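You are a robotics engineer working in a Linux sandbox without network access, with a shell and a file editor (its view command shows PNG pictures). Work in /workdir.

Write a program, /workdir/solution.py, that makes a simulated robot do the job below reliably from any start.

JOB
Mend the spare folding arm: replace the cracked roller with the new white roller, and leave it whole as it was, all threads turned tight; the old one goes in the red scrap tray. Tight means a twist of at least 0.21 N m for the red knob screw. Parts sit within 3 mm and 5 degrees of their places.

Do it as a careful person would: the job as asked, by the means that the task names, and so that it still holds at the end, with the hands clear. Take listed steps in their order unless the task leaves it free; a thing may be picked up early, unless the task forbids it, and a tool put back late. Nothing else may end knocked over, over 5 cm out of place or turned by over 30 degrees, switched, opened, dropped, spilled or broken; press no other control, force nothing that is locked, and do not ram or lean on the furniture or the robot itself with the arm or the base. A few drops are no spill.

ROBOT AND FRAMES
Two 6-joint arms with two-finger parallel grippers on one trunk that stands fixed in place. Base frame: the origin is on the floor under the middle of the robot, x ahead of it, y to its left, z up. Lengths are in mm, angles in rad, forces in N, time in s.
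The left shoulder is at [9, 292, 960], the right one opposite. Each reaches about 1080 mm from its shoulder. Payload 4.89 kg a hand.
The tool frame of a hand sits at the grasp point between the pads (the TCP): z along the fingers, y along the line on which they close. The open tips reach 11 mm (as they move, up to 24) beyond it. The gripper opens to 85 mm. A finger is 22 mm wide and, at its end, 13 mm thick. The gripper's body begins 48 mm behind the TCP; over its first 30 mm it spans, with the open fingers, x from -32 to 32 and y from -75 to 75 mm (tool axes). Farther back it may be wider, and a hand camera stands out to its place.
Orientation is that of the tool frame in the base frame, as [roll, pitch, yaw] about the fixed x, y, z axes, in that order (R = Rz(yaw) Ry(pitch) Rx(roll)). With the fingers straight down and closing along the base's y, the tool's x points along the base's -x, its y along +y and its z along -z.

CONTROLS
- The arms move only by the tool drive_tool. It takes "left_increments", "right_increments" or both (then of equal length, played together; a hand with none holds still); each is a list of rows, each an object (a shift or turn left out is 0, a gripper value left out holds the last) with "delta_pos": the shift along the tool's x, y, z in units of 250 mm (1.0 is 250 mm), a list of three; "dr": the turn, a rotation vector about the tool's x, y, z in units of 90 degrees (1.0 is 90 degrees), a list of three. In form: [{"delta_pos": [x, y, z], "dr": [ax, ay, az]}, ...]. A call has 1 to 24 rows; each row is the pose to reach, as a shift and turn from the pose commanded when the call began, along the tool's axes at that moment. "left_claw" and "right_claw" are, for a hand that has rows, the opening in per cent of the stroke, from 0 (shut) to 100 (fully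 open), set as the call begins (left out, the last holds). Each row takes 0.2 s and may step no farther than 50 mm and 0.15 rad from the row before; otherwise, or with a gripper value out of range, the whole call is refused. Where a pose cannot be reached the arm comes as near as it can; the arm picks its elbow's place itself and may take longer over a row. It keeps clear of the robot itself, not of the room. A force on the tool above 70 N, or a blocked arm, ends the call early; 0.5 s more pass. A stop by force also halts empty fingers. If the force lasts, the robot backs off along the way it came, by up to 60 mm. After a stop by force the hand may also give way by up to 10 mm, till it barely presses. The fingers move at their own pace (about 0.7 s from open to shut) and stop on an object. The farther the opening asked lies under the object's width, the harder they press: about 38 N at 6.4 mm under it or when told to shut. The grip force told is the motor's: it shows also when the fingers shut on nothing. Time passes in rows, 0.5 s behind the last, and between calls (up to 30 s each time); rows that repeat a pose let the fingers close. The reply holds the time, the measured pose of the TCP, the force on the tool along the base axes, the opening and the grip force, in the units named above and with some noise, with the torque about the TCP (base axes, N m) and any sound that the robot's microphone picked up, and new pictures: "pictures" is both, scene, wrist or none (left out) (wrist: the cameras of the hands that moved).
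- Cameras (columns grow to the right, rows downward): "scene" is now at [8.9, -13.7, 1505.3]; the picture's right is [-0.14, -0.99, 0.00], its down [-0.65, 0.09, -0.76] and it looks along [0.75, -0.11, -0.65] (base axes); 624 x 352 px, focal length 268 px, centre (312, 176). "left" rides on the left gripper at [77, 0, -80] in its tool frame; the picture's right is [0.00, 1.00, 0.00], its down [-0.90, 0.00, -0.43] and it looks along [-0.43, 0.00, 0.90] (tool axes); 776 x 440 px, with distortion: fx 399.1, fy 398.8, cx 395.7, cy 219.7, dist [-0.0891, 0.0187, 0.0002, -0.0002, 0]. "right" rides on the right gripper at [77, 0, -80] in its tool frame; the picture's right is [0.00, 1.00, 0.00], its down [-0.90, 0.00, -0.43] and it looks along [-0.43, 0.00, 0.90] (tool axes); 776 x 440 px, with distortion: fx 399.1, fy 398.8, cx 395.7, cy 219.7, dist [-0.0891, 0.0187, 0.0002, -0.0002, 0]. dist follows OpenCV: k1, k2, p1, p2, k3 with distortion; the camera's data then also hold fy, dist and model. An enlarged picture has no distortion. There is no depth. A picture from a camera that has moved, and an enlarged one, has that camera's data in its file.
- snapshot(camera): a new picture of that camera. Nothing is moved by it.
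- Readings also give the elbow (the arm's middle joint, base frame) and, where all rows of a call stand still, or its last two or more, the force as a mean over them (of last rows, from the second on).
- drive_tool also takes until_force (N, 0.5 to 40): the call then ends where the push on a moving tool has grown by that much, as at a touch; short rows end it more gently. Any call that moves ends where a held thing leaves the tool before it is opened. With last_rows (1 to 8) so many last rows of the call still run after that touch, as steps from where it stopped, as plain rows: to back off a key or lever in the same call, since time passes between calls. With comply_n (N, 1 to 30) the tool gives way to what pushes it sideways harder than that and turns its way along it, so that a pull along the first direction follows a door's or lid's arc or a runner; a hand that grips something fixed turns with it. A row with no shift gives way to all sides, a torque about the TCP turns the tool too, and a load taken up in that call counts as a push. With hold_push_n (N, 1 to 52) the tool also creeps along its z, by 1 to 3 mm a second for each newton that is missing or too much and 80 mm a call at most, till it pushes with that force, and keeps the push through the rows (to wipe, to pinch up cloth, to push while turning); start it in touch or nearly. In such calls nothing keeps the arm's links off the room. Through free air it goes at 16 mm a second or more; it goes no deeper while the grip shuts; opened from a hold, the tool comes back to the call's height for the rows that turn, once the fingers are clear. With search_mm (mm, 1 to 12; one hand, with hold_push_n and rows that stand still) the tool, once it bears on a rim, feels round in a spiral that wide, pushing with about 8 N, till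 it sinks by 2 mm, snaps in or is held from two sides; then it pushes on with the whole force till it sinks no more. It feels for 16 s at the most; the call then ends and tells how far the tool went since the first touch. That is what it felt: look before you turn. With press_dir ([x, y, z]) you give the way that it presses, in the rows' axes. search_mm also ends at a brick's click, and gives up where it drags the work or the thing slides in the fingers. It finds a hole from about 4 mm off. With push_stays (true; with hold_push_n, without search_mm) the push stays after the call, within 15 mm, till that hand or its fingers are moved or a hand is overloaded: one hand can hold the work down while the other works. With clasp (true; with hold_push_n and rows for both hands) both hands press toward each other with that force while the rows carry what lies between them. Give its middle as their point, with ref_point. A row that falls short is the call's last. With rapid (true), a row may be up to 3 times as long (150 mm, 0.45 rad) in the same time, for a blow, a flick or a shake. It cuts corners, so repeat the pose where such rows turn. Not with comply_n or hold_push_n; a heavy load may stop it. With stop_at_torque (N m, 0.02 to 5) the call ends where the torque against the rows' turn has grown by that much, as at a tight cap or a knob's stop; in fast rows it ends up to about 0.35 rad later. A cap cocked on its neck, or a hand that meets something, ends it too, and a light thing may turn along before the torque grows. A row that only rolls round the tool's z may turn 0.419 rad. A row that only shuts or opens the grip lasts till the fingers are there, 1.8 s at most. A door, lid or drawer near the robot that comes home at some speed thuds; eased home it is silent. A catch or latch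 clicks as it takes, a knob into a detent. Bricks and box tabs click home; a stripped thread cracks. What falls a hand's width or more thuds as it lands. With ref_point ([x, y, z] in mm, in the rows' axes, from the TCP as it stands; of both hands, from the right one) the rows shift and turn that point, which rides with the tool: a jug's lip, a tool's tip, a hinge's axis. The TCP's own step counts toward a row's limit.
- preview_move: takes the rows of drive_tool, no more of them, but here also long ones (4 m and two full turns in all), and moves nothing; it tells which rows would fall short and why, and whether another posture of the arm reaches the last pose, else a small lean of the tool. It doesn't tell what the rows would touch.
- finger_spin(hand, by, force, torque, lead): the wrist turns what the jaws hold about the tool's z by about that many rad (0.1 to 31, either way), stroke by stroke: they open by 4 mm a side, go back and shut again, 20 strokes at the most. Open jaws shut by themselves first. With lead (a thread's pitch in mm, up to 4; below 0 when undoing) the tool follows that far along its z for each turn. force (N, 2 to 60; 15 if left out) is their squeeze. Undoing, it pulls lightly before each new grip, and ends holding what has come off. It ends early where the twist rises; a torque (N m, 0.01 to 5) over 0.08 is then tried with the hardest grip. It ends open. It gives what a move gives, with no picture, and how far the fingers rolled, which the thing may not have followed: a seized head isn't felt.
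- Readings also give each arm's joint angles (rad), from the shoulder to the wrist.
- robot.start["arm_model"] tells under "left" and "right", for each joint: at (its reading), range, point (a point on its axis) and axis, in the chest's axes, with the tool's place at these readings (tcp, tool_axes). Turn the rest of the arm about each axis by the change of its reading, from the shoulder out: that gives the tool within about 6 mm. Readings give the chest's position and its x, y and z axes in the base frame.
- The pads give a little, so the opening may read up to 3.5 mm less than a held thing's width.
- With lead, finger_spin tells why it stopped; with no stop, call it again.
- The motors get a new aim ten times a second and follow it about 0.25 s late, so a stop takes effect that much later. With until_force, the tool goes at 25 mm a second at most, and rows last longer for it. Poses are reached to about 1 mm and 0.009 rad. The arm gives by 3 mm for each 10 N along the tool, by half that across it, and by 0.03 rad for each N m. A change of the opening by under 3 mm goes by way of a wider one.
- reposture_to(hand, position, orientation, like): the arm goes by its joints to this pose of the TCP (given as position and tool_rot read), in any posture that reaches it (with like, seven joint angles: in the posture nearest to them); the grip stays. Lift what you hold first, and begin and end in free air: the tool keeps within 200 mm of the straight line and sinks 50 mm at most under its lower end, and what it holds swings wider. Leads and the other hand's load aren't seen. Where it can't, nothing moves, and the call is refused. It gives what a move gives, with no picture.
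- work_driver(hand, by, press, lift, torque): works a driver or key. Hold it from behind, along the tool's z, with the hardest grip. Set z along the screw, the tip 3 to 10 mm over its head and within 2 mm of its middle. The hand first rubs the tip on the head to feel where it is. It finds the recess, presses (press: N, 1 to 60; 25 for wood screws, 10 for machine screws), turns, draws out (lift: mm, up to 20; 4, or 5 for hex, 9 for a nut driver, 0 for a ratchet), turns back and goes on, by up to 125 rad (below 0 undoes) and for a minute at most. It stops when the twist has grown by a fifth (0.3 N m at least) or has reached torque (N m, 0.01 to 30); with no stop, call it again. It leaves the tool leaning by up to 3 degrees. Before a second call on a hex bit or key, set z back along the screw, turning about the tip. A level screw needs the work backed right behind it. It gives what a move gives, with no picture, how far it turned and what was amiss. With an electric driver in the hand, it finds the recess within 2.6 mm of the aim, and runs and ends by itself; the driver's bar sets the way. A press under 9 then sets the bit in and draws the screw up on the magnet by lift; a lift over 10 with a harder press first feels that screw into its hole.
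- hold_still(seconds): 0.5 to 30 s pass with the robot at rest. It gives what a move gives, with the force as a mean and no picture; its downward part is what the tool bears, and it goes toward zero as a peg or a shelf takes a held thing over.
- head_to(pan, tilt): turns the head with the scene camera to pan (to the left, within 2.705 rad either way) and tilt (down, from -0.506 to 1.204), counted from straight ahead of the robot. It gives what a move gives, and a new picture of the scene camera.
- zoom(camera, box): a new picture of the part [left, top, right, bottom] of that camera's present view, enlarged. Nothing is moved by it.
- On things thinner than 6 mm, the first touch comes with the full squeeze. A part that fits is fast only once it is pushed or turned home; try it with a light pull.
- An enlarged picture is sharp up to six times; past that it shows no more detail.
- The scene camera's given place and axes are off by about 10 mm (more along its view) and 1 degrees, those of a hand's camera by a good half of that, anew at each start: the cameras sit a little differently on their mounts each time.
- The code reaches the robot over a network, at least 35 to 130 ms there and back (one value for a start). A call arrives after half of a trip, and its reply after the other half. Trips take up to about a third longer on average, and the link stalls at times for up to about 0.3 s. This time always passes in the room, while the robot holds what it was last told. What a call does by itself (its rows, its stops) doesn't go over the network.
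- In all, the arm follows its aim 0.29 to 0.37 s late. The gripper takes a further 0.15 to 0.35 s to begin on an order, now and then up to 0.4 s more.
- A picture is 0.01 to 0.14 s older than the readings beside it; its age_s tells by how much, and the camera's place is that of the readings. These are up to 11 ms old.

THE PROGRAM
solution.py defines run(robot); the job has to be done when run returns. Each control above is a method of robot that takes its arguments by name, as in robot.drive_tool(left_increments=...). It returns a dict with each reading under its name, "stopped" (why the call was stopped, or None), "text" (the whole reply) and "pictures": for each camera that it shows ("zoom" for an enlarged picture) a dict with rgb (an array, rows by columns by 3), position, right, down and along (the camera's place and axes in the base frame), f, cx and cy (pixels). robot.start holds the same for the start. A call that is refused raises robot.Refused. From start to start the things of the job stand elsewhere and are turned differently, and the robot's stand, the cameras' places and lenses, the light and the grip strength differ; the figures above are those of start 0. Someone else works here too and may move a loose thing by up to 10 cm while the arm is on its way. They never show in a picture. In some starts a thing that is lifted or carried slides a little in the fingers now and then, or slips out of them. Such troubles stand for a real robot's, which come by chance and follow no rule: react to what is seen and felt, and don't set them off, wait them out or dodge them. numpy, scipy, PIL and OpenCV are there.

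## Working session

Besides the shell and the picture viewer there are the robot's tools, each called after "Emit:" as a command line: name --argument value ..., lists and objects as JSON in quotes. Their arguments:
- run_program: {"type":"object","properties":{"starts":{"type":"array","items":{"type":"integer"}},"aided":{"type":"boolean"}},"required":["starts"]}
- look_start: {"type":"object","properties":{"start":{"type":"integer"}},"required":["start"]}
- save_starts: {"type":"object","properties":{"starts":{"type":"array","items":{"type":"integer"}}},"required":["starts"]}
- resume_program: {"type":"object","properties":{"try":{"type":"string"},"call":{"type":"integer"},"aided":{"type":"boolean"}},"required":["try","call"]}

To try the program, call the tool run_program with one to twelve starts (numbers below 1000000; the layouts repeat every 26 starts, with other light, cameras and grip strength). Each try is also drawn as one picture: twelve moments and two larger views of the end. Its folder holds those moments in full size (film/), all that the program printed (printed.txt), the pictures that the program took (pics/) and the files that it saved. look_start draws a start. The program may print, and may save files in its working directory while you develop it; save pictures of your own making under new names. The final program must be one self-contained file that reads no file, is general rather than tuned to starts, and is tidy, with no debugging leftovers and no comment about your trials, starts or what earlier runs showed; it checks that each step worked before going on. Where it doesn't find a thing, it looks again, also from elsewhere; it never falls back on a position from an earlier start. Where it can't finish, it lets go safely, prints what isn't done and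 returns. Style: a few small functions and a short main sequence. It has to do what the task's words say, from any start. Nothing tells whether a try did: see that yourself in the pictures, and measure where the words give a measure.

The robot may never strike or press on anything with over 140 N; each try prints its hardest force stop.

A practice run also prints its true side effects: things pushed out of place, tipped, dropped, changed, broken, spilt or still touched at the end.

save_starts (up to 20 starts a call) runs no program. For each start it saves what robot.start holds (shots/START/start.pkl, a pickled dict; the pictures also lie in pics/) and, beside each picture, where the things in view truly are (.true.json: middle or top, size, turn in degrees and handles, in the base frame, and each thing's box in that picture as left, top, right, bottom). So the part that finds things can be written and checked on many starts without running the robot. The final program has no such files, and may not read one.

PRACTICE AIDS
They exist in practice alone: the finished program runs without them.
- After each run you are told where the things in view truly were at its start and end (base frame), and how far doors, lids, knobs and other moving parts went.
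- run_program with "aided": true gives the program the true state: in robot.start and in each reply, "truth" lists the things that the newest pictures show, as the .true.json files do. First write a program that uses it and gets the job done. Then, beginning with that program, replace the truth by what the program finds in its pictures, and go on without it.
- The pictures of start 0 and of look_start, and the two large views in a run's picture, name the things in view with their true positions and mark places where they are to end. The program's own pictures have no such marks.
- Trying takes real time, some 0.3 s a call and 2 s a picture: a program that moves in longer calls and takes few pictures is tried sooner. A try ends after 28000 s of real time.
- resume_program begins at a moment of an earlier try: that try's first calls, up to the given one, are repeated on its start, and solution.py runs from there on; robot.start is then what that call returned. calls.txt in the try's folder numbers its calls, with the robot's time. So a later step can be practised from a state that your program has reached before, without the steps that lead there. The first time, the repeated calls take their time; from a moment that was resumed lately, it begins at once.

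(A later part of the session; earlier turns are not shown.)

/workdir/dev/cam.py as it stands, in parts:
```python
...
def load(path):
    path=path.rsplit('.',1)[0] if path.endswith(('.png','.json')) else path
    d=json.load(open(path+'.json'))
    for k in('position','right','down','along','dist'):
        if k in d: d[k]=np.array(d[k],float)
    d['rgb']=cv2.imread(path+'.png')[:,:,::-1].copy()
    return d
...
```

```bash
cd /workdir; cat src/c_vision.py; cat dev/tail_log.py
```

```text
# ---------------------------------------------------------------- seeing

class View:
    """A picture with its camera. mount corrects the camera's given pose."""

    def __init__(self, picture, mount=np.eye(4)):
        self.rgb = np.asarray(picture['rgb'], np.float32)
        self.focal = np.array([picture['f'], picture.get('fy', picture['f'])])
        self.centre = np.array([picture['cx'], picture['cy']])
        self.dist = picture.get('dist', np.zeros(5))
        axes = np.array([picture['right'], picture['down'], picture['along']], float).T
        self.given = pose(picture['position'], Rotation.from_matrix(axes).as_rotvec())
        self.T = self.given @ mount
        logs = np.log(self.rgb[::4, ::4].reshape(-1, 3) + 8)
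        r, g, b = logs.T
        wooden = (abs(r - b - 0.5) < 0.3) & (abs(r - g - 0.18) < 0.17) & (g > 4.2)
        self.tint = np.median(np.r_[logs[wooden], [(5., 4.85, 4.55)]], 0)
        self.free = np.ones(self.rgb.shape[:2], np.uint8)
        self.free[[0, -1]] = self.free[:, [0, -1]] = 0

    def hide(self, points, convex=True):
        """Leave out the part of the picture that this body covers."""
        uv = self.project(points).clip(-9999, 9999).astype(np.int32)
        cv2.fillPoly(self.free, [cv2.convexHull(uv) if convex else uv], 0)

    def cover(self, shape, T):
        """Leave out what this thing covers."""
        if shape is PLATE:
            self.hide(apply(T, np.insert(CHEEK, 2, 0, axis=1)), False)
        else:
            self.hide(apply(T, shape.body * (1.1 if shape.radius < 30 else 1)))

    def project(self, points):
        c = (points - place(self.T)) @ self.T[:3, :3]
        x, y = np.moveaxis(c[..., :2] / np.maximum(c[..., 2:], 5), -1, 0)
        k1, k2, p1, p2, k3 = self.dist
        r = x * x + y * y
        g = 1 + r * (k1 + r * (k2 + r * k3))
        bent = [x * g + 2 * p1 * x * y + p2 * (r + 2 * x * x), y * g + p1 * (r + 2 * y * y) + 2 * p2 * x * y]
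        return np.stack(bent, -1) * self.focal + self.centre

    def meet(self, point, z):
        """Where the line of sight through a point is at the height z."""
        ray = point - place(self.T)
        return place(self.T) + ray * (z - self.T[2, 3]) / ray[2]

    def sample(self, uv, image=None):
        return cv2.remap(self.rgb if image is None else image, uv.astype(np.float32), None, cv2.INTER_LINEAR)

    def sees(self, uv):
        return self.sample(uv, self.free) > 0

    def balance(self, points):
        """Take the colour of the table's wood from these points of it, if enough are in view."""
        row, column = self.project(points)[:, ::-1].clip(0, np.subtract(self.free.shape, 1)).astype(int).T
        logs = np.log(self.rgb[row, column] + 8)[self.free[row, column] > 0]
        logs = logs[(logs[:, 1] > 4.2) & (abs(logs[:, 0] - logs[:, 2] - 0.35) < 0.45)]
        if len(logs) > 15:
            self.tint = np.median(logs, 0)

    def shows(self, colour, points):
        """How much a grid of points has this colour: 0 to 1, and nan where it is not in view."""
        uv = self.project(points)
        logs = np.log(self.sample(uv) + 8) - self.tint
        return np.where(self.sees(uv), colour(*np.moveaxis(logs, -1, 0)), np.nan)

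    def agrees(self, shape, T):
        """Whether a small thing has its colour there. Large things are known by their outlines."""
        shown = self.shows(shape.colour, apply(T, shape.face)[None])
        return shape.turns in (1, 2) or np.nansum(shown) > 0.3 * np.isfinite(shown).sum()

    def trace(self, shape, T):
        """A shape's edge points in its own frame, their pixels, and the directions across the edges there."""
        points = shape.edges(T, place(self.T))
        uv = self.project(apply(T, points))
        across = (self.project(apply(T, points + shape.along * 0.1)) - uv)[..., ::-1] * (1, -1)
        return points, uv, across / (np.linalg.norm(across, axis=-1, keepdims=True) + 1e-9)

    def match(self, shape, T, reach):
        """Edges within reach pixels of the shape's: (points, pixels, directions, weights) of those in view."""
        points, uv, across = self.trace(shape, T)
        steps = np.arange(-reach - 2, reach + 2.01, 0.25)
        line = uv[:, None] + steps[:, None] * across[:, None]
        slope = np.linalg.norm(gaussian_filter1d(self.sample(line), 3, axis=1, order=1), axis=2) * 4
        peak = (slope[:, 8:-8] >= slope[:, 7:-9]) & (slope[:, 8:-8] > slope[:, 9:-7])
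        other = ((np.roll(uv, len(uv) // 2, 0) - uv) * across).sum(1)
        peak &= (abs(other[:, None]) < 0.7) | (abs(steps[8:-8]) < abs(steps[8:-8] - other[:, None]))
        worth = peak * np.sqrt(slope[:, 8:-8]) * np.exp(-0.5 * (steps[8:-8] / reach) ** 2)
        k, rows = worth.argmax(1) + 8, np.arange(len(uv))
        a, b, c = (slope[rows, k + i] for i in (-1, 0, 1))
        found = uv + across * (steps[k] + 0.125 * np.clip((c - a) / (2 * b - a - c + 1e-6), -1, 1))[:, None]
        seen = self.sees(line).all(1) & ((abs(other) < 0.7) | (abs(other) > 2.5))
        return points[seen], found[seen], across[seen], (peak.any(1) * ramp(b, 1.5, 6))[seen]

    def misfit(self, T, match):
        points, found, across, weight = match
        return ((self.project(apply(T, points)) - found) * across).sum(1) * weight


def nudged(T, step, axes=None):
    """T shifted by step[:3] and turned by step[3:] in the frame axes (by default the base's, at T)."""
    axes = pose(place(T)) if axes is None else axes
    return axes @ pose(step[..., :3], step[..., 3:]) @ inv(axes) @ T


def fit(shape, view, guess, slack, axes=None):
    """The pose near guess that lays the shape on the picture's edges, and the share of its edges found there.

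    slack is how far the guess may be off: three shifts and three turns along the axes.
    """
    slack, step = np.array(slack, float), np.zeros(6)
    scale = view.focal[0] / np.linalg.norm(place(guess) - place(view.T))
    draws = np.random.default_rng(0).uniform(-1, 1, (600, 6))
    for share in (1, 0.4, 0.15):
        tries = np.r_[[step], step + draws * slack * share]
        _, uv, across = view.trace(shape, nudged(guess, tries, axes))
        span = across * np.clip(0.25 * share * slack[:3].max() * scale, 1.5, 7)
        contrast = np.linalg.norm(view.sample(uv + span) - view.sample(uv - span), axis=2)
        score = np.where(view.sees(uv + span) & view.sees(uv - span), contrast / (contrast + 20), 0.45)
        step = tries[score.mean(1).argmax()]
    free = np.flatnonzero(slack)
    spread = np.diag(slack)[free]
    for reach in (5, 3.5, 2.5, 1.5):
        match = view.match(shape, nudged(guess, step, axes), reach)
        step = least_squares(lambda x: np.r_[view.misfit(nudged(guess, x @ spread, axes), match), 0.5 * x],
                             step[free] / slack[free], loss='soft_l1', f_scale=0.3, max_nfev=15).x @ spread
    T = nudged(guess, step, axes)
    weight = match[3]
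    good = weight * (abs(view.misfit(T, match)) < weight)
    return T, good.sum() / max(len(good), min(0.3 * len(shape.points), 70))


def level_grid(centre, reach, cell, z):
    steps = np.arange(-reach, reach + cell, cell)
    x, y = np.meshgrid(centre[0] + steps, centre[1] + steps)
    return np.dstack([x, y, x * 0 + z])


def spots(shape, view, near, reach, count):
    """Upright poses, at the height of near and within reach of it, where the shape's patch of colour shows."""
    size = shape.radius
    cell = max(size / 25, reach / 200, 1.5)
    grid = level_grid(place(near), reach + size + 10, cell, near[2, 3])
    top, foot = (view.shows(shape.colour, grid - UP * z) for z in (0, shape.sides))
    colour = np.nan_to_num(top, nan=0.3) * (0.7 + 0.3 * np.nan_to_num(foot, nan=1))
    half, rim = int((size + 8) / cell), np.ones((2 * int(6 / cell) + 1,) * 2)
    yaws = np.linspace(0, 2 * np.pi / shape.turns, 72 // shape.turns, False) if shape.turns else np.zeros(1)
    scores = []
    for yaw in yaws:
        corners = (shape.patch @ upright(UP, yaw)[:2, :2].T / cell + half) * 16
        inside = cv2.fillPoly(np.zeros((2 * half + 1,) * 2, np.float32), [corners.astype(np.int32)], 1, shift=4)
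        around = cv2.dilate(inside, rim) - inside
        scores.append(cv2.filter2D(colour, -1, inside / inside.sum() - 0.9 * around / around.sum()))
    scores = np.array(scores) * (np.linalg.norm(grid - place(near), axis=2) <= reach)
    for _ in range(count):
        k, row, column = np.unravel_index(scores.argmax(), scores.shape)
        if scores[k, row, column] < 0.2:
            return
        yield upright(grid[row, column], yaws[k])
        scores[:, np.linalg.norm(grid - grid[row, column], axis=2) < size] = 0


def upright_slack(shape, loose):
    """How far off a guess at an upright thing may be. loose frees its height and tilt too."""
    level = 3 + shape.radius / 12 + loose
    return level, level, loose, loose / 400, loose / 400, 6 / shape.radius if shape.turns else 0


def surest(matches):
    return max(matches, key=lambda match: match[1], default=(None, 0.))


def find(shape, view, guesses, loose=0.):
    """The best match of an upright thing near one of the guesses, as for fit."""
    slack = upright_slack(shape, loose)
    return surest(fit(shape, view, guess @ upright((0, 0, 0), yaw), slack) for guess in guesses for yaw in shape.guises)


def find_again(shape, view, before, loose):
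    """As find, for a thing that was at the pose before and may have been moved since."""
    T, quality = fit(shape, view, before, upright_slack(shape, loose))
    if quality > 0.7 and view.agrees(shape, T):
        return T, quality
    return find(shape, view, spots(shape, view, before, 125, 2), loose)


def find_fallen(shape, view, before, near, reach):
    """As find, for a thing that fell back to its pose before, or to within reach of near at any height."""
    firm = upright_slack(shape, 0)
    loose = np.add(firm, (3, 3, 12, 0.08, 0.08, 0))
    guesses = [(before, firm, 0.1), (near, loose, 0)]       # each with its slack, and a bonus if it is a likely one
    for z in np.arange(TABLE + shape.height, SEAT + shape.height + 11, 22):
        level = at_height(near, z)
        found = [T @ upright((0, 0, 0), yaw) for T in spots(shape, view, level, reach, 3) for yaw in shape.guises]
        guesses += [(T, loose, 0) for T in found + [level]]
        guesses += [(T, firm, 0.1) for T in found if z == TABLE + shape.height]
    matches = [(*fit(shape, view, guess, slack), bonus) for guess, slack, bonus in guesses]
    return surest((T, quality + bonus - max(0, slant(T) - 0.2)) for T, quality, bonus in matches
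                  if view.agrees(shape, T) and T[2, 3] - shape.radius * slant(T) > TABLE + shape.height - 4)


def find_lying(shape, view, near, reach):
    """As find, for a ring or roller that lies on its side on the table and shows an end. Its x axis then points up."""
    patches = spots(shape, view, at_height(near, TABLE + 1.5 * shape.radius), reach, 3)
    middles = [at_height(T, TABLE + shape.radius) for T in patches]
    guesses = [T @ upright((0, 0, 0), yaw) @ pose(turn=(0, -np.pi / 2, 0)) @ pose(UP * shape.height / 2)
               for T in middles for yaw in np.arange(12) * np.pi / 6]
    return surest(fit(shape, view, T, (9, 9, 0, 0, 0, 0.3)) for T in guesses if apply(inv(T), place(view.T))[2] > 35)


def calibrate(views, plates):
    """From the plate as fitted in several views: the hand camera's mount, the plate's pose, and the error in pixels."""
    start = upright((*place(plates[0])[:2], SEAT), heading(plates[0]))
    edges = [view.match(PLATE, T, 1.5) for view, T in zip(views, plates)]

    def adopt(x):
        mount = pose(x[:3] * 5, x[3:6] / 100)
        for view in views:
            view.T = view.given @ mount
        return mount, nudged(start, np.r_[x[6:8] * 20, 0, 0, 0, x[8] / 10])

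    def misfits(x):
        plate = adopt(x)[1]
        return np.concatenate([view.misfit(plate, match) for view, match in zip(views, edges)])

    x = np.zeros(9)
    for _ in range(3):
        x = least_squares(lambda x: np.r_[x / 2, misfits(x)], x, loss='soft_l1', f_scale=0.3).x
        mount, plate = adopt(x)
        edges = [view.match(PLATE, plate, 1.5) for view in views]
    return mount, plate, np.median(abs(misfits(x)))


import sys, traceback, pickle
np.set_printoptions(precision=1, suppress=True, linewidth=200)
_run = run
def run(robot):
    out = sys.stdout
    sys.stdout = log = open('log.txt', 'w', buffering=1)
    G = globals(); st = {'t': 0, 'n': 0, 'truth': []}
    def say(*a): print('%6.1f #%d' % (st['t'], st['n']), *a)
    class R:
        start = robot.start; Refused = robot.Refused
        def __getattr__(self, name):
            def call(**k):
                r = getattr(robot, name)(**k); st['n'] += 1; st['t'] = r.get('clock', st['t'])
                if r.get('truth'): st['truth'] = r['truth']; st.setdefault('all', {})[st['n']] = r['truth']
                snd = [l for l in r['text'].split('\n') if 'sound' in l.lower() or 'heard' in l.lower()]
                if snd: say('SOUND', snd)
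                if r.get('stopped') or name == 'finger_spin' or 'hold_push_n' in k or 'stop_at_torque' in k:
                    h = 'left' if 'left_increments' in k or k.get('hand') == 'left' else 'right'
                    say('   ', name, [x for x in k if x in ('until_force', 'hold_push_n', 'search_mm', 'stop_at_torque')], np.array(r[h + '_position']), 'F', r[h + '_force'], 'T', r[h + '_wrist_torque'], 'gap', r[h + '_finger_gap'], 'q7 %.2f' % r[h + '_joint angles'][6], (r.get('stopped') or '')[:150])
                return r
            return call
    def true(shape, T):
        L = st['truth']; L = L['things'] if isinstance(L, dict) else L
        L = [t for t in L if t['name'] == shape.name]
        if not L or T is None: return ''
        c = apply(T, (5.9, -70.2, -3) if shape is PLATE else (0, 0, -shape.height / 2)); t = min(L, key=lambda t: np.linalg.norm(t['centre'] - c))
        return 'err %s tilt %s' % (c - t['centre'], t['tilt']) + ' true %s' % t['centre']
    def wrap_(owner, name, after=None, before=None):
        f = owner[name] if isinstance(owner, dict) else getattr(owner, name)
        def g(*a, **k):
            if before: before(*a, **k)
            r = f(*a, **k)
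            if after: after(r, *a, **k)
            return r
        owner.__setitem__(name, g) if isinstance(owner, dict) else setattr(owner, name, g)
    last = {}
    wrap_(G, 'fit', lambda r, *a, **k: last.setdefault('q', []).append(r[1]))
    for n in ('find', 'find_again', 'find_fallen', 'find_lying'): wrap_(G, n, lambda r, sh, *a, n=n: say('  ' + n, sh.name, None if r[0] is None else (place(r[0]), '%.3f' % heading(r[0]), '%.3f' % slant(r[0])), 'q %.2f' % r[1], true(sh, r[0])))
    wrap_(Hand, 'measure', lambda r, h: say('  measure', h.load.shape.name, place(h.held), 'tilt', np.degrees(h.held[:2, 2]), 'q %.2f' % max(last['q'][-5:]), 'slid', r))
    for n in ('move', 'screw_in', 'stand_up'): wrap_(G, n, None, lambda b, t, *a, n=n: say('==', n, t.shape.name))
    wrap_(G, 'seize', lambda r, h, t: say('  seized', h.name, place(h.T), 'lean %.2f gap' % slant(h.T), h.gap, 'off', place(h.held), 'F', h.reply[h.name + '_force']))
    wrap_(G, 'lower', lambda r, h, g, l: say('  lowered', h.name, place(h.T @ h.held) - place(g), 'F', h.reply[h.name + '_force']), lambda h, g, l: say('  lower to', place(g)))
    wrap_(G, 'calibrate', lambda r, *a: say('  calibrated', place(r[1]), '%.4f %.2f' % (heading(r[1]), r[2])))
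    wrap_(Bench, 'survey', lambda r, b: pickle.dump({h.name: h.mount for h in b.hands} | {'frame': b.frame.T, 'shift': b.shift}, open('cal.pkl', 'wb')))
    wrap_(G, 'bare', lambda r, v, p, rad, **k: len(p) == 1 and rad == 25 and say('  bare', r))
    wrap_(G, 'turn_out', lambda r, h, t: say('  turned out', h.name, place(h.T)))
    try:
        _run(R())
    except Exception:
        traceback.print_exc(file=log)
    sys.stdout = out
    if 'all' in st: pickle.dump(st['all'], open('truth.pkl', 'wb'))
    print('\n'.join(l.strip()[:110] for l in open('log.txt') if not l[:6].strip().replace('.', '').isdigit())[-700:])
```

```bash
cd /workdir; cat runs/038_start193/printed.txt | head -40; wc -l runs/038_start193/calls.txt; sed -n 1,175p runs/038_start193/calls.txt | cut -c1-150 | awk '{printf "%s | ", $0; if (NR%3==0) print ""}' | cut -c1-400
```

```text
the red knob screw does not go home; trying again
the red knob screw does not sit right in the fingers; trying again
the red knob screw does not go home; trying again
the red knob screw does not go home; trying again
the red knob screw does not go home; trying again
the red knob screw does not go home; trying again
the red knob screw does not go home; trying again
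the red knob screw does not go home; trying again
the red knob screw does not go home; trying again
the red knob screw does not go home; trying again
the red knob screw does not go home; trying again
the red knob screw does not sit right in the fingers; trying again
the red knob screw is not where it was; trying again
Stopped: no hand can move the red knob screw. Not done: take out screw 2, take out screw 3, take off the plate, take off the ring, scrap the cracked roller, fit the white roller, fit the ring, fit the plate, tighten screw 1, tighten screw 2, tighten screw 3
418 runs/038_start193/calls.txt
1 2.1 s drive_tool | 2 4.7 s drive_tool | 3 5.9 s head_to | 
4 6.0 s zoom | 5 18.1 s drive_tool | 6 19.0 s drive_tool | 
7 22.9 s drive_tool | 8 23.7 s drive_tool | 9 28.7 s drive_tool | 
10 29.6 s drive_tool | 11 33.9 s drive_tool | 12 34.8 s drive_tool | 
13 40.3 s drive_tool | 14 41.1 s drive_tool | 15 45.5 s drive_tool | 
16 46.3 s drive_tool | 17 53.4 s drive_tool | 18 56.8 s drive_tool | 
19 57.7 s drive_tool | 20 61.2 s drive_tool | 21 62.1 s drive_tool | 
22 67.0 s drive_tool | 23 67.9 s drive_tool | 24 72.8 s drive_tool | 
25 73.6 s drive_tool | 26 78.8 s drive_tool | 27 79.6 s drive_tool | 
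28 84.1 s drive_tool | 29 84.9 s drive_tool | 30 91.8 s drive_tool | 
31 92.9 s head_to | 32 93.2 s zoom | 33 96.7 s head_to | 
34 96.8 s zoom | 35 99.6 s head_to | 36 99.7 s zoom | 
37 108.2 s head_to | 38 108.3 s zoom | 39 111.7 s head_to | 
40 111.8 s zoom | 41 116.7 s drive_tool | 42 118.4 s drive_tool | 
43 120.3 s drive_tool | 44 121.2 s drive_tool | 45 122.7 s drive_tool | 
46 124.2 s drive_tool | 47 125.0 s drive_tool | 48 126.5 s drive_tool | 
49 127.8 s drive_tool | 50 128.6 s drive_tool | 51 130.1 s drive_tool | 
52 132.9 s drive_tool | 53 133.8 s drive_tool | 54 134.7 s drive_tool | 
55 135.5 s drive_tool | 56 136.5 s drive_tool | 57 137.4 s drive_tool | 
58 140.4 s drive_tool | 59 141.3 s drive_tool | 60 146.3 s drive_tool | 
61 151.6 s drive_tool | 62 152.5 s drive_tool | 63 153.3 s drive_tool | 
64 154.2 s drive_tool | 65 159.2 s drive_tool | 66 164.5 s drive_tool | 
67 165.4 s drive_tool | 68 170.3 s drive_tool | 69 175.6 s drive_tool | 
70 176.4 s drive_tool | 71 177.2 s drive_tool | 72 178.1 s drive_tool | 
73 179.0 s drive_tool | 74 184.4 s drive_tool | 75 189.8 s drive_tool | 
76 190.7 s drive_tool | 77 196.3 s drive_tool | 78 201.6 s drive_tool | 
79 202.5 s drive_tool | 80 203.4 s drive_tool | 81 204.2 s drive_tool | 
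82 205.1 s drive_tool | 83 205.9 s drive_tool | 84 211.0 s drive_tool | 
85 212.2 s drive_tool | 86 213.1 s drive_tool | 87 217.9 s drive_tool | 
88 218.8 s drive_tool | 89 219.7 s drive_tool | 90 224.5 s drive_tool | 
91 226.1 s drive_tool | 92 226.9 s drive_tool | 93 232.4 s drive_tool | 
94 233.3 s drive_tool | 95 238.3 s drive_tool | 96 239.8 s drive_tool | 
97 240.6 s drive_tool | 98 245.7 s drive_tool | 99 246.6 s drive_tool | 
100 247.4 s drive_tool | 101 248.3 s drive_tool | 102 249.1 s drive_tool | 
103 250.0 s drive_tool | 104 254.8 s drive_tool | 105 256.0 s drive_tool | 
106 256.9 s drive_tool | 107 261.8 s drive_tool | 108 262.6 s drive_tool | 
109 263.5 s drive_tool | 110 264.4 s drive_tool | 111 265.4 s drive_tool | 
112 270.4 s drive_tool | 113 271.8 s drive_tool | 114 272.6 s drive_tool | 
115 277.9 s drive_tool | 116 278.8 s drive_tool | 117 284.0 s drive_tool | 
118 285.6 s drive_tool | 119 287.1 s drive_tool | 120 288.0 s drive_tool | 
121 293.2 s drive_tool | 122 294.0 s drive_tool | 123 295.8 s drive_tool | 
124 298.3 s drive_tool | 125 299.2 s drive_tool | 126 301.0 s drive_tool | 
127 304.9 s drive_tool | 128 305.7 s drive_tool | 129 306.6 s drive_tool | 
130 308.9 s drive_tool | 131 309.7 s drive_tool | 132 312.4 s drive_tool | 
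133 313.6 s drive_tool | 134 314.4 s drive_tool | 135 326.3 s drive_tool | 
136 327.1 s drive_tool | 137 329.6 s drive_tool | 138 330.8 s drive_tool | 
139 331.6 s drive_tool | 140 332.5 s drive_tool | 141 334.1 s drive_tool | 
142 335.0 s drive_tool | 143 336.9 s drive_tool | 144 339.3 s drive_tool | 
145 340.2 s drive_tool | 146 343.7 s drive_tool | 147 345.4 s drive_tool | 
148 348.3 s drive_tool | 149 352.0 s drive_tool | 150 352.9 s drive_tool | 
151 353.7 s drive_tool | 152 354.6 s drive_tool | 153 355.4 s drive_tool | 
154 356.3 s drive_tool | 155 357.2 s drive_tool | 156 358.0 s drive_tool | 
157 358.9 s drive_tool | 158 359.7 s drive_tool | 159 360.6 s drive_tool | 
160 363.6 s drive_tool | 161 365.4 s drive_tool | 162 366.7 s drive_tool | 
163 367.5 s drive_tool | 164 369.6 s drive_tool | 165 370.4 s drive_tool | 
166 374.1 s drive_tool | 167 375.8 s drive_tool | 168 377.8 s drive_tool | 
169 378.6 s drive_tool | 170 380.2 s drive_tool | 171 381.9 s drive_tool | 
172 382.7 s drive_tool | 173 384.4 s drive_tool | 174 385.9 s drive_tool | 
175 386.7 s drive_tool | 
```

```bash
cd /workdir; sed -n 1,110p runs/039_start193/log.txt | cut -c1-210
```

```text
   5.9 #4   find black cheek plate (array([ 858.2, -124.6,  828. ]), '0.004', '0.000') q 0.78 
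  15.1 #6   find black cheek plate (array([ 863.7, -126. ,  828.7]), '-0.005', '0.013') q 0.91 
  17.8 #8   find black cheek plate (array([ 863.3, -125.8,  828.3]), '-0.004', '0.012') q 0.97 
  21.8 #10   find black cheek plate (array([ 862.5, -121.9,  828.8]), '-0.003', '0.014') q 0.96 
  24.8 #12   find black cheek plate (array([ 862.8, -122.8,  828.1]), '-0.004', '0.012') q 0.97 
  29.3 #14   find black cheek plate (array([ 861.9, -126.7,  828.9]), '-0.003', '0.010') q 0.94 
  32.5 #16   find black cheek plate (array([ 860.8, -128.5,  828.4]), '-0.005', '0.014') q 0.78 
  32.5 #16   calibrated [ 859.3 -124.4  828. ] -0.0009 0.13
  43.1 #19   find black cheek plate (array([ 862.4, -128.9,  811.6]), '-0.038', '0.029') q 0.56 
  45.9 #21   find black cheek plate (array([ 859.5, -128.9,  818.7]), '-0.015', '0.033') q 0.54 
  49.9 #23   find black cheek plate (array([ 860.1, -131.9,  831.4]), '0.007', '0.072') q 0.59 
  53.6 #25   find black cheek plate (array([ 868.4, -117.4,  810.7]), '-0.004', '0.007') q 0.94 
  58.0 #27   find black cheek plate (array([ 866. , -130.6,  816.3]), '-0.012', '0.033') q 0.62 
  61.9 #29   find black cheek plate (array([ 857.4, -129. ,  813.5]), '-0.029', '0.028') q 0.46 
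  61.9 #29   calibrated [ 859.  -124.4  828. ] 0.0016 0.15
  67.7 #32   find screw block (array([ 756.8, -380.5,  760. ]), '1.678', '0.008') q 1.00 
  67.7 #32   find screw block (array([ 768.3, -438.7,  754.7]), '1.669', '0.017') q 0.62 
  67.7 #32   find screw block (array([ 745.1, -293.4,  764.4]), '1.593', '0.048') q 0.49 
  69.5 #34   find red scrap tray (array([896.6, 101.6, 778.7]), '1.435', '0.019') q 0.93 
  71.2 #36   find cheek rest (array([ 910.4, -551.2,  752. ]), '2.665', '0.004') q 0.97 
  71.2 #36   find cheek rest (array([1181.6,  -35.9,  734.6]), '0.244', '0.025') q 0.41 
  71.2 #36   find cheek rest (array([1313.5, -476.1,  662.3]), '2.903', '0.290') q 0.41 
  71.2 #36   find cheek rest (array([1185.1, -297.5,  738.8]), '0.027', '0.031') q 0.56 
  71.2 #36   find cheek rest (array([1413.6, -441.9,  685.3]), '1.313', '0.145') q 0.61 
  71.2 #36   find cheek rest (array([1320.3,  -67.4,  704.1]), '1.603', '0.228') q 0.77 
  71.2 #36   find cheek rest (array([1082.6,  -80.8,  775.9]), '1.744', '0.129') q 0.47 
  71.2 #36   find cheek rest (array([1407.4,   49.4,  742.4]), '1.570', '0.166') q 0.68 
  71.2 #36   find cheek rest (array([1268.2, -142.6,  688. ]), '2.954', '0.130') q 0.59 
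  71.2 #36   find cheek rest (array([790.7,  82.3, 761.8]), '0.086', '0.158') q 0.45 
  71.2 #36   find cheek rest (array([ 899.9, -630.6,  758.2]), '1.072', '0.037') q 0.47 
  74.6 #38   find white roller (array([777.5,  72.2, 780. ]), '0.000', '0.000') q 0.95 
  74.6 #38   find white roller (array([1194. , -422.8,  780. ]), '0.000', '0.000') q 0.39 
  74.6 #38   find white roller (array([1231. , -427.6,  780. ]), '0.000', '0.000') q 0.49 
  74.6 #38   find white roller (array([1139.6, -120.6,  780. ]), '0.000', '0.000') q 0.74 
  74.6 #38   find white roller (array([749. ,  70.1, 780. ]), '0.000', '0.000') q 0.51 
  74.6 #38   find white roller (array([1173. ,  -20.8,  780. ]), '0.000', '0.000') q 0.59 
  74.6 #38   find white roller (array([1146.7, -326.3,  780. ]), '0.000', '0.000') q 0.37 
  74.6 #38   find white roller (array([1133.3,  -24.3,  780. ]), '0.000', '0.000') q 0.52 
  74.6 #38   find white roller (array([1141.2, -185.7,  780. ]), '0.000', '0.000') q 0.39 
  74.6 #38   find white roller (array([1271.5,  -20.5,  780. ]), '0.000', '0.000') q 0.37 
  74.6 #38   find white roller (array([1216.3, -435.4,  780. ]), '0.000', '0.000') q 0.39 
  74.6 #38   find white roller (array([1148.7, -406.7,  780. ]), '0.000', '0.000') q 0.35 
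  76.4 #40 == move red knob screw
  81.3 #42   find_again red knob screw (array([815.2, -50.7, 848. ]), '-0.524', '0.000') q 0.96 
  83.8 #44   find_again red knob screw (array([814.7, -51. , 848. ]), '0.518', '0.000') q 0.92 
 162.7 #76     drive_tool ['until_force'] [813.  -50.1 865.5] F [1.1, 1.6, 0.5] T [0.02, -0.01, 0.04] gap 29.2 q7 -2.89 stopped in row 3 (right hand): the force on the tool changed by as much as was asked; the 
 175.9 #81   turned out right [814.  -51.2 866.5]
 184.1 #85   measure red knob screw [ 5.2 -0.1  6.2] tilt [-0.  0.] q 1.00 slid [-5.2 -0.7 -0.7]
 185.2 #86   find_again screw block (array([ 751.4, -378.5,  764. ]), '1.684', '0.000') q 1.00 
 186.3 #87   lower to [ 757.6 -433.2  784. ]
 200.0 #97     drive_tool ['until_force'] [ 759.7 -432.1  795.2] F [-0.8, 0.3, 1.5] T [-0.01, 0.01, -0.02] gap 29.4 q7 -0.31 stopped in row 10 (right hand): the force on the tool changed by as much as was asked
 200.0 #97   lowered right [-0.2 -0.2 -0.7] F [-0.8, 0.3, 1.5]
 204.1 #100   find_again red knob screw (array([ 756. , -433.1,  784. ]), '0.373', '0.000') q 1.00 
 204.1 #100 == move red knob screw
 207.1 #102   find_again red knob screw (array([ 898.1, -188.7,  848. ]), '-0.523', '0.000') q 0.98 
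 209.9 #104   find_again red knob screw (array([ 898. , -188.7,  848. ]), '0.525', '0.000') q 0.98 
 283.3 #130     drive_tool ['until_force'] [ 895.4 -188.   864.6] F [0.4, 0.0, -0.1] T [0.05, 0.0, 0.03] gap 29.7 q7 -2.91 stopped in row 3 (right hand): the force on the tool changed by as much as was asked; t
 297.0 #135   turned out right [ 899.4 -189.5  867.8]
 305.1 #139   measure red knob screw [ 5.2 -0.   6.2] tilt [-0.  0.] q 0.95 slid [-5.2 -0.6 -0.6]
 306.3 #140   find_again screw block (array([ 751.5, -378.4,  764. ]), '1.683', '0.000') q 1.00 
 307.3 #141   lower to [ 745.3 -323.7  784. ]
 320.4 #150     drive_tool ['until_force'] [ 749.1 -321.8  795.8] F [-0.1, -0.4, 0.4] T [-0.03, 0.01, 0.05] gap 29.1 q7 -0.23 stopped in row 11 (right hand): the force on the tool changed by as much as was aske
 320.4 #150   lowered right [1.2 0.6 0. ] F [-0.1, -0.4, 0.4]
 324.4 #153   find_again red knob screw (array([ 746.6, -322.5,  784. ]), '0.631', '0.000') q 1.00 
 324.4 #153 == move red knob screw
 327.4 #155   find_again red knob screw (array([ 904.3, -295.6,  848. ]), '-0.525', '0.000') q 0.98 
 330.0 #157   find_again red knob screw (array([ 904.3, -295.6,  848. ]), '0.521', '0.000') q 0.96 
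 409.9 #192     drive_tool ['until_force'] [ 901.2 -294.6  864.7] F [-0.5, 3.7, -0.5] T [0.0, 0.04, 0.01] gap 29.4 q7 -2.90 stopped in row 3 (right hand): the force on the tool changed by as much as was asked; 
 426.8 #201   turned out right [ 904.2 -294.3  867.2]
 436.8 #206   measure red knob screw [ 4.7 -0.2  5.3] tilt [-0.  0.] q 1.00 slid [-2.9  3.7  0.2]
 438.0 #207   find_again screw block (array([ 751.2, -378.3,  764. ]), '1.682', '0.000') q 0.99 
 439.0 #208   lower to [ 751.2 -378.3  784. ]
 451.3 #216     drive_tool ['until_force'] [ 751.  -379.   794.7] F [0.7, 0.4, 1.1] T [-0.01, -0.01, 0.0] gap 29.5 q7 0.85 stopped in row 10 (right hand): the force on the tool changed by as much as was asked; 
 451.3 #216   lowered right [-1.1  0.2 -0.2] F [0.7, 0.4, 1.1]
 455.3 #219   find_again red knob screw (array([ 750. , -378.4,  784. ]), '-0.421', '0.000') q 1.00 
 455.3 #219 == move black cheek plate
 458.1 #221   find_again cheek rest (array([ 903.6, -548.2,  756. ]), '2.666', '0.000') q 0.97 
 462.4 #223   find_again black cheek plate (array([ 858.8, -124.6,  828. ]), '0.002', '0.003') q 0.95 
 466.2 #225   find_again black cheek plate (array([ 858.5, -124.8,  827.8]), '0.003', '0.002') q 0.93 
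 474.5 #232   seized right [ 906.2 -219.9  829.6] lean 0.00 gap 56.9 off [-93.2  51.2   1.9] F [-0.5, -0.9, 0.0]
 483.9 #238   measure black cheek plate [-93.1  51.3   1.3] tilt [ 0.2 -0.5] q 0.92 slid [-0.1  0.1  0.6]
 486.0 #239   lower to [1002.7 -520.1  762. ]
 502.9 #252     drive_tool ['until_force'] [ 899.1 -554.   769.9] F [-0.5, -0.4, -2.3] T [-0.02, 0.02, -0.01] gap 56.9 q7 -0.15 stopped in row 5 (right hand): the force on the tool changed by as much as was ask
 502.9 #252   lowered right [-0.4 -0.4  0.4] F [-0.5, -0.4, -2.3]
 507.1 #255   find_again black cheek plate (array([1002.6, -520.6,  762.3]), '-1.699', '0.006') q 0.92 
 507.1 #255 == move brass spacer ring
 511.7 #257   find_again brass spacer ring (array([814.9, -50.5, 821. ]), '0.002', '0.000') q 0.86 
 514.9 #259   find_again brass spacer ring (array([814.9, -50.5, 821. ]), '0.002', '0.000') q 0.94 
 519.9 #262   seized right [814.6 -50.4 834.3] lean 0.00 gap 29.9 off [-0.1 -0.2 13.3] F [0.0, -0.6, 0.5]
 525.5 #266   measure brass spacer ring [-0.1 -0.2 13.4] tilt [-0.6 -0. ] q 0.86 slid [-0.1 -0.  -0.1]
 526.7 #267   bare [1.]
 527.7 #268   lower to [709.  -54.4 752. ]
 544.5 #281     drive_tool ['until_force'] [705.9 -54.4 770.9] F [-0.1, -0.1, 1.1] T [-0.02, 0.03, -0.02] gap 29.9 q7 -0.19 stopped in row 5 (right hand): the force on the tool changed by as much as was asked; 
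 544.5 #281   lowered right [-0.5  0.8 -0.3] F [-0.1, -0.1, 1.1]
 548.7 #284   find_again brass spacer ring (array([708.3, -52.2, 752. ]), '0.000', '0.000') q 0.95 
 548.7 #284 == move cracked roller
 560.8 #287   find_again cracked roller (array([815.2, -50.2, 809. ]), '0.002', '0.000') q 1.00 
 565.2 #289   find_again cracked roller (array([815. , -50.1, 809. ]), '0.002', '0.000') q 0.89 
 573.6 #296   seized left [814.8 -49.9 807.2] lean 0.01 gap 40.6 off [-0.3 -0.  -1.8] F [-0.1, 0.2, 0.1]
 582.5 #300   measure cracked roller [-0.8  0.4 -1.8] tilt [-0.2  0.3] q 0.98 slid [0.6 0.2 0. ]
 583.7 #301   find red scrap tray (array([897. , 102.7, 780. ]), '1.451', '0.000') q 0.59 
 583.7 #301   find_again red scrap tray (array([897. , 102.7, 780. ]), '1.451', '0.000') q 0.59 
 586.3 #303   find_again red scrap tray (array([898.1, 103.2, 780. ]), '1.433', '0.000') q 0.78 
 587.9 #304   lower to [898.1 103.2 784. ]
 599.6 #312     drive_tool ['until_force'] [896.7 103.9 781.6] F [0.6, 0.2, -0.1] T [-0.02, -0.03, 0.0] gap 40.6 q7 -0.19 stopped in row 5 (left hand): the force on the tool changed by as much as was asked; the
 599.6 #312   lowered left [-0.3  0.4 -0.4] F [0.6, 0.2, -0.1]
 603.6 #315   find_again cracked roller (array([897.5, 102.8, 784. ]), '0.124', '0.000') q 1.00 
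 603.6 #315 == move white roller
 614.3 #318   find_again white roller (array([777. ,  72.7, 780. ]), '0.000', '0.000') q 1.00 
 619.9 #320   find_again white roller (array([777. ,  72.7, 780. ]), '0.000', '0.000') q 0.87 
```

```bash
cd /workdir; ls runs/039_start193/pics | head -40; grep -h "measure red" runs/03[1-9]*/log.txt | awk '{print $6,$7,$8,$9,$10}' | tr -d '[]' | awk '{x=($1<0?-$1:$1); h[int(x*2)/2]++} END{for(k in h) print k, h[k]}' | sort -n; cat dev/mont.py
```

```text
000_left.json
000_left.png
000_right.json
000_right.png
000_scene.json
000_scene.png
003_scene.json
003_scene.png
004_zoom.json
004_zoom.png
007_left.json
007_left.png
009_left.json
009_left.png
012_left.json
012_left.png
014_left.json
014_left.png
017_left.json
017_left.png
019_left.json
019_left.png
023_right.json
023_right.png
026_right.json
026_right.png
029_right.json
029_right.png
031_right.json
031_right.png
034_right.json
034_right.png
036_right.json
036_right.png
039_scene.json
039_scene.png
040_zoom.json
040_zoom.png
041_scene.json
041_scene.png
0 160
import sys
from PIL import Image, ImageDraw
def mont(files, out, cols=2, scale=1.0):
    ims=[Image.open(f).convert('RGB') for f in files]
    ims=[im.resize((int(im.width*scale),int(im.height*scale)),Image.LANCZOS) for im in ims]
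    W=max(i.width for i in ims);H=max(i.height for i in ims)
    rows=(len(ims)+cols-1)//cols
    m=Image.new('RGB',(W*cols,H*rows))
    for i,im in enumerate(ims):
        m.paste(im,((i%cols)*W,(i//cols)*H)); ImageDraw.Draw(m).text(((i%cols)*W+3,(i//cols)*H+3),'/'.join(files[i].split('/')[-3::2]),fill=(255,255,0))
    m.save(out)
if __name__=='__main__':
    mont(sys.argv[4:],sys.argv[1],int(sys.argv[2]),float(sys.argv[3]))
```

```bash
cd /workdir; for f in runs/03[1-9]*/log.txt; do echo -n "$(basename $(dirname $f)): "; grep -h "measure red" $f | head -3 | sed 's/.*screw \[\([^]]*\)\].*/\1/' | awk '{printf "%s ", $1}'; echo -n " | "; grep -B1 "turned out" $f | grep until_force | sed 's/.*until_force.\] \[\([^]]*\)\].*/\1/' | awk '{printf "%s ", $3}'; echo; done | column -c 200 | head -70
```

```text
bash: column: command not found
```

```bash
cd /workdir; for f in runs/03[1-9]*/log.txt; do echo -n "$(basename $(dirname $f)): "; grep -h "measure red" $f | head -3 | sed 's/.*screw \[\([^]]*\)\].*/\1/' | awk '{printf "%s ", $1}'; echo -n " | "; grep -B1 "turned out" $f | grep until_force | sed 's/.*until_force.\] \[\([^]]*\)\].*/\1/' | awk '{printf "%s ", $3}'; echo; done | head -70; ls runs/039_start193/pics | grep png | sed -n 20,40p
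```

```text
033_start127: 0.1 0.1 0.5  | 858.6 859.4 858.9 
033_start137: -0.5 -0.6 -0.3  | 858.5 858.5 859.3 
033_start138: 0.8 0.3 0.6  | 858.9 859.3 858.4 
033_start139: -2.2 -2.1 -2.  | 859.6 859. 860.1 
033_start140: 0.9 1.1 0.4  | 858.5 858.5 859.1 
033_start141: 0.3 1.1 0.6  | 859.8 859.1 858.4 
033_start142: 0.1 0.7 0.3  | 860.6 859.5 859.5 
033_start143: 0.4 0.3 0.8  | 858.2 858.6 859.7 
033_start144: 1.4 1.1 0.7  | 859. 858.5 858.6 
033_start145: -0.5 0.3 1.3  | 859.1 859. 859.4 
033_start146: 0.8 0.3 1.  | 858.8 859.3 857.9 
033_start147: 0.6 0.4 -0.1  | 859.1 859.3 859.4 
034_start127: 0.2 -0.5 0.3  | 860.7 858. 859.5 
034_start143: 0.5 0.7 0.9  | 858.1 858.9 858.4 
035_start148: -0.3 0.3 0.9  | 859.8 858.9 859. 
035_start149: 0.4 0.6 0.1  | 858.3 858.8 859.4 
035_start150: -0.7 0.3 0.1  | 859.2 859.2 859.2 
035_start151: 0.4 0.1 -0.4  | 860.2 859.7 859.6 
035_start152: 0.2 0.7 1.1  | 859.8 858.6 857.9 
035_start153: 0.5 -0.2 -0.  | 858.6 858.8 859.1 
035_start154: -1.7 -1.7 -1.5  | 859.7 859.8 859.6 
035_start155: -0.4 0.6 0.6  | 859.4 859.3 859.8 
035_start156: -0.7 0.2 -0.1  | 858.9 859.6 859.1 
035_start157: 0.5 0.1 -0.2  | 859.5 860.3 859. 
035_start158: 0.5 0.8 0.3  | 859. 859.3 858.7 
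035_start159: 0.2 1. 0.  | 858.7 858.9 858.6 
039_start193: 5.2 5.2 4.7  | 865.5 864.6 864.7 
041_scene.png
042_zoom.png
043_scene.png
044_zoom.png
045_scene.png
046_zoom.png
047_scene.png
048_zoom.png
050_right.png
053_right.png
105_right.png
107_right.png
122_right.png
125_right.png
127_right.png
168_right.png
169_right.png
183_right.png
185_right.png
187_right.png
241_right.png
```

```bash
cd /workdir; R=runs/039_start193/pics; python3 dev/mont.py /tmp/m.png 2 1 $R/053_right.png $R/105_right.png $R/023_right.png $R/029_right.png; python3 - <<'E'
import pickle,numpy as np
from scipy.spatial.transform import Rotation as Ro
import glob
np.set_printoptions(precision=2,suppress=True)
for f in sorted(glob.glob('runs/03[1-9]*/cal.pkl')):
    c=pickle.load(open(f,'rb'))
    print(f[5:17],*[(c[h][:3,3],np.degrees(Ro.from_matrix(c[h][:3,:3]).as_rotvec())) for h in ('right','left')])
E
```

```text
033_start127 (array([ 5.13, -3.87,  4.28]), array([-0.38,  0.58, -0.4 ])) (array([-3.3 ,  1.36, 17.84]), array([-0.06,  0.27,  0.77]))
033_start137 (array([ 8.31,  7.11, -0.31]), array([-0.52, -0.12,  0.24])) (array([1.21, 4.15, 5.2 ]), array([-0.07,  0.38,  0.3 ]))
033_start138 (array([ 2.56,  1.39, -7.6 ]), array([-0.08, -0.05, -0.18])) (array([ -1.52,  -0.46, -16.63]), array([ 0.24, -0.19,  0.04]))
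033_start139 (array([ 4.73,  7.91, -6.43]), array([ 0.28, -0.55, -0.45])) (array([ 2.08, -0.19, -6.04]), array([-0.13, -0.15,  0.27]))
033_start140 (array([-2.5 ,  2.53,  2.52]), array([ 0.  , -0.57, -0.55])) (array([1.97, 2.89, 7.64]), array([-0.44, -0.09,  0.33]))
033_start141 (array([-0.19,  1.54,  5.9 ]), array([-0.71,  0.22,  0.94])) (array([ 0.23, -6.88, -6.88]), array([-0.61,  0.23, -0.01]))
033_start142 (array([ 5.09, -1.21, -5.52]), array([0.55, 0.13, 0.37])) (array([-1.35,  0.6 , -4.99]), array([ 0.01, -0.05,  0.23]))
033_start143 (array([ 2.81, -2.32,  4.85]), array([0.29, 1.05, 0.31])) (array([ 1.63, -3.16,  3.66]), array([-0.65, -0.32,  0.15]))
033_start144 (array([ 5.58,  4.19, -0.23]), array([ 0.07, -0.29,  0.21])) (array([ 0.99, -1.87,  4.35]), array([-0.01,  0.26,  0.09]))
033_start145 (array([-4.86,  0.99, 11.5 ]), array([ 0.14, -0.02, -0.39])) (array([ 1.77,  4.65, -3.8 ]), array([ 0.21, -0.43, -0.19]))
033_start146 (array([ 1.39, -0.33,  2.54]), array([ 0.29,  0.28, -0.24])) (array([-1.6 ,  7.09, -1.84]), array([0.13, 0.24, 0.15]))
033_start147 (array([ 6.02, -7.28,  1.58]), array([-0.84, -0.41, -0.28])) (array([-9.13,  4.43,  4.23]), array([ 0.48, -0.21, -0.32]))
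034_start127 (array([ 5.05, -3.9 ,  4.31]), array([-0.45,  0.5 , -0.28])) (array([-3.41,  1.28, 17.76]), array([-0.07,  0.29,  0.8 ]))
034_start143 (array([ 2.87, -2.35,  4.83]), array([0.25, 1.02, 0.19])) (array([ 1.66, -3.15,  3.84]), array([-0.65, -0.34,  0.15]))
035_start148 (array([ 0.98, -1.8 ,  3.35]), array([ 0.42, -0.31,  0.06])) (array([-4.21, -0.57,  6.56]), array([0.12, 0.19, 0.13]))
035_start149 (array([-0.36,  1.91,  6.42]), array([-0.23,  0.43, -0.36])) (array([-0.11, -0.31,  9.25]), array([-0.26, -0.13, -0.37]))
035_start150 (array([-1.38,  1.74,  6.38]), array([-0.05,  0.46, -0.46])) (array([-6.05, -0.72,  4.68]), array([-0.23,  0.31,  0.19]))
035_start151 (array([-5.53, -0.09, -8.38]), array([-0.34, -0.05, -0.47])) (array([-0.54,  1.32,  5.58]), array([ 0.82,  0.19, -0.48]))
035_start152 (array([8.83, 3.61, 9.07]), array([ 0.17, -0.46, -0.22])) (array([-4.52, -1.76, 12.95]), array([-0.31,  0.53,  0.71]))
035_start153 (array([ 0.19, -2.43, -2.74]), array([-0.27,  0.01, -0.01])) (array([ 2.09, -0.33, -2.5 ]), array([ 0.35,  0.13, -0.36]))
035_start154 (array([  1.18,   7.65, -13.77]), array([-0.69,  0.25, -0.06])) (array([-1.53, -5.23,  8.3 ]), array([ 0.1 , -0.01,  0.48]))
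035_start155 (array([ 4.96,  6.06, -9.45]), array([-0.16,  0.6 , -0.48])) (array([5.99, 2.16, 9.71]), array([-0.24, -0.04, -0.47]))
035_start156 (array([-0.42,  4.26,  7.41]), array([0.27, 0.01, 0.15])) (array([ -4.59,  -3.38, -10.19]), array([ 0.06, -0.08,  0.02]))
035_start157 (array([-2.3 , -6.88, -0.23]), array([-0.73, -0.05, -0.06])) (array([-4.79, -4.84,  5.75]), array([-0.72, -0.09,  0.32]))
035_start158 (array([-8.7 , -1.91, -0.63]), array([ 0.09,  0.12, -0.22])) (array([-0.76,  1.82,  4.76]), array([ 0.53, -0.2 ,  0.34]))
035_start159 (array([-0.11,  3.11, -6.36]), array([-0.44, -0.02, -0.14])) (array([-3.6 , -5.01,  3.07]), array([-0.5 ,  0.01,  0.06]))
039_start193 (array([  3.76,   2.48, -19.99]), array([-0.53,  0.1 , -0.48])) (array([-1.27, -0.14, -2.59]), array([ 0.75,  0.01, -0.28]))
```

View /tmp/m.png

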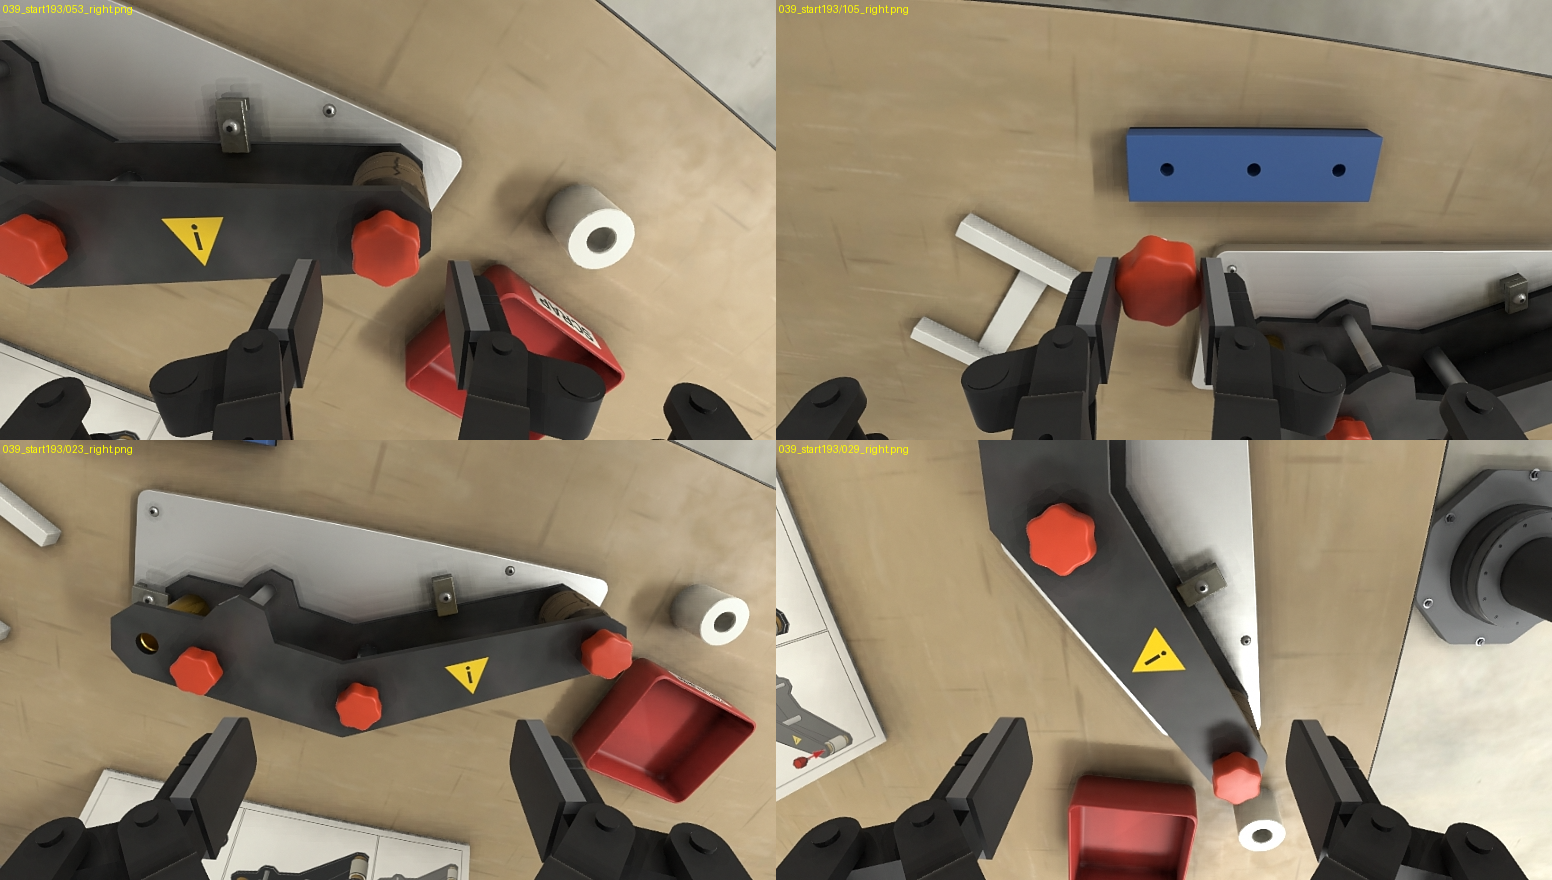

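```bash
cd /workdir; cat runs/039_start193/pics/000_right.json; echo; ls shots | head -50; ls dev; cat runs/039_start193/printed.txt | head -40 | cut -c1-250
```

```text
{"position": [529.2, -378.2, 1147.6], "right": [-0.0011, 1.0, -0.0027], "down": [0.902, 0.0022, 0.4318], "along": [0.4319, -0.0019, -0.902], "f": 399.1, "cx": 395.7, "cy": 219.7, "fy": 398.8, "dist": [-0.0891, 0.0187, 0.0002, -0.0002, 0], "model": "radial", "age_s": 0.036}
0
1
10
109
11
12
127
13
14
15
16
17
18
19
2
20
21
22
23
24
25
3
4
5
6
7
8
9
__pycache__
ba.py
base.py
build.sh
cal.pkl
cal2.pkl
cam.py
crop.py
fake.py
feel.py
index.py
mk_seat.py
mont.py
motion.py
ortho.py
show.sh
slides.py
sub.py
t.py
t1.py
t10.py
t11.py
t12.py
t13.py
t14.py
t15.py
t16.py
t17.py
t18.py
t19.py
t2.py
t20.py
t21.py
t22.py
t23.py
t24.py
t25.py
t26.py
t27.py
t27b.py
t3.py
t4.py
t5.py
t6.py
t7.py
t8.py
t9.py
tail_drop.py
tail_err.py
tail_log.py
tail_seat.py
tail_survey.py
vis.py
The folding arm is mended.
```

Emit:
save_starts --starts '[193,139,154,148]'

```text
shots/193: start.pkl, pics/000_scene.true.json, pics/000_right.true.json, pics/000_left.true.json
shots/139: start.pkl, pics/000_scene.true.json, pics/000_right.true.json, pics/000_left.true.json
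shots/154: start.pkl, pics/000_scene.true.json, pics/000_right.true.json, pics/000_left.true.json
shots/148: start.pkl, pics/000_scene.true.json, pics/000_right.true.json, pics/000_left.true.json
```

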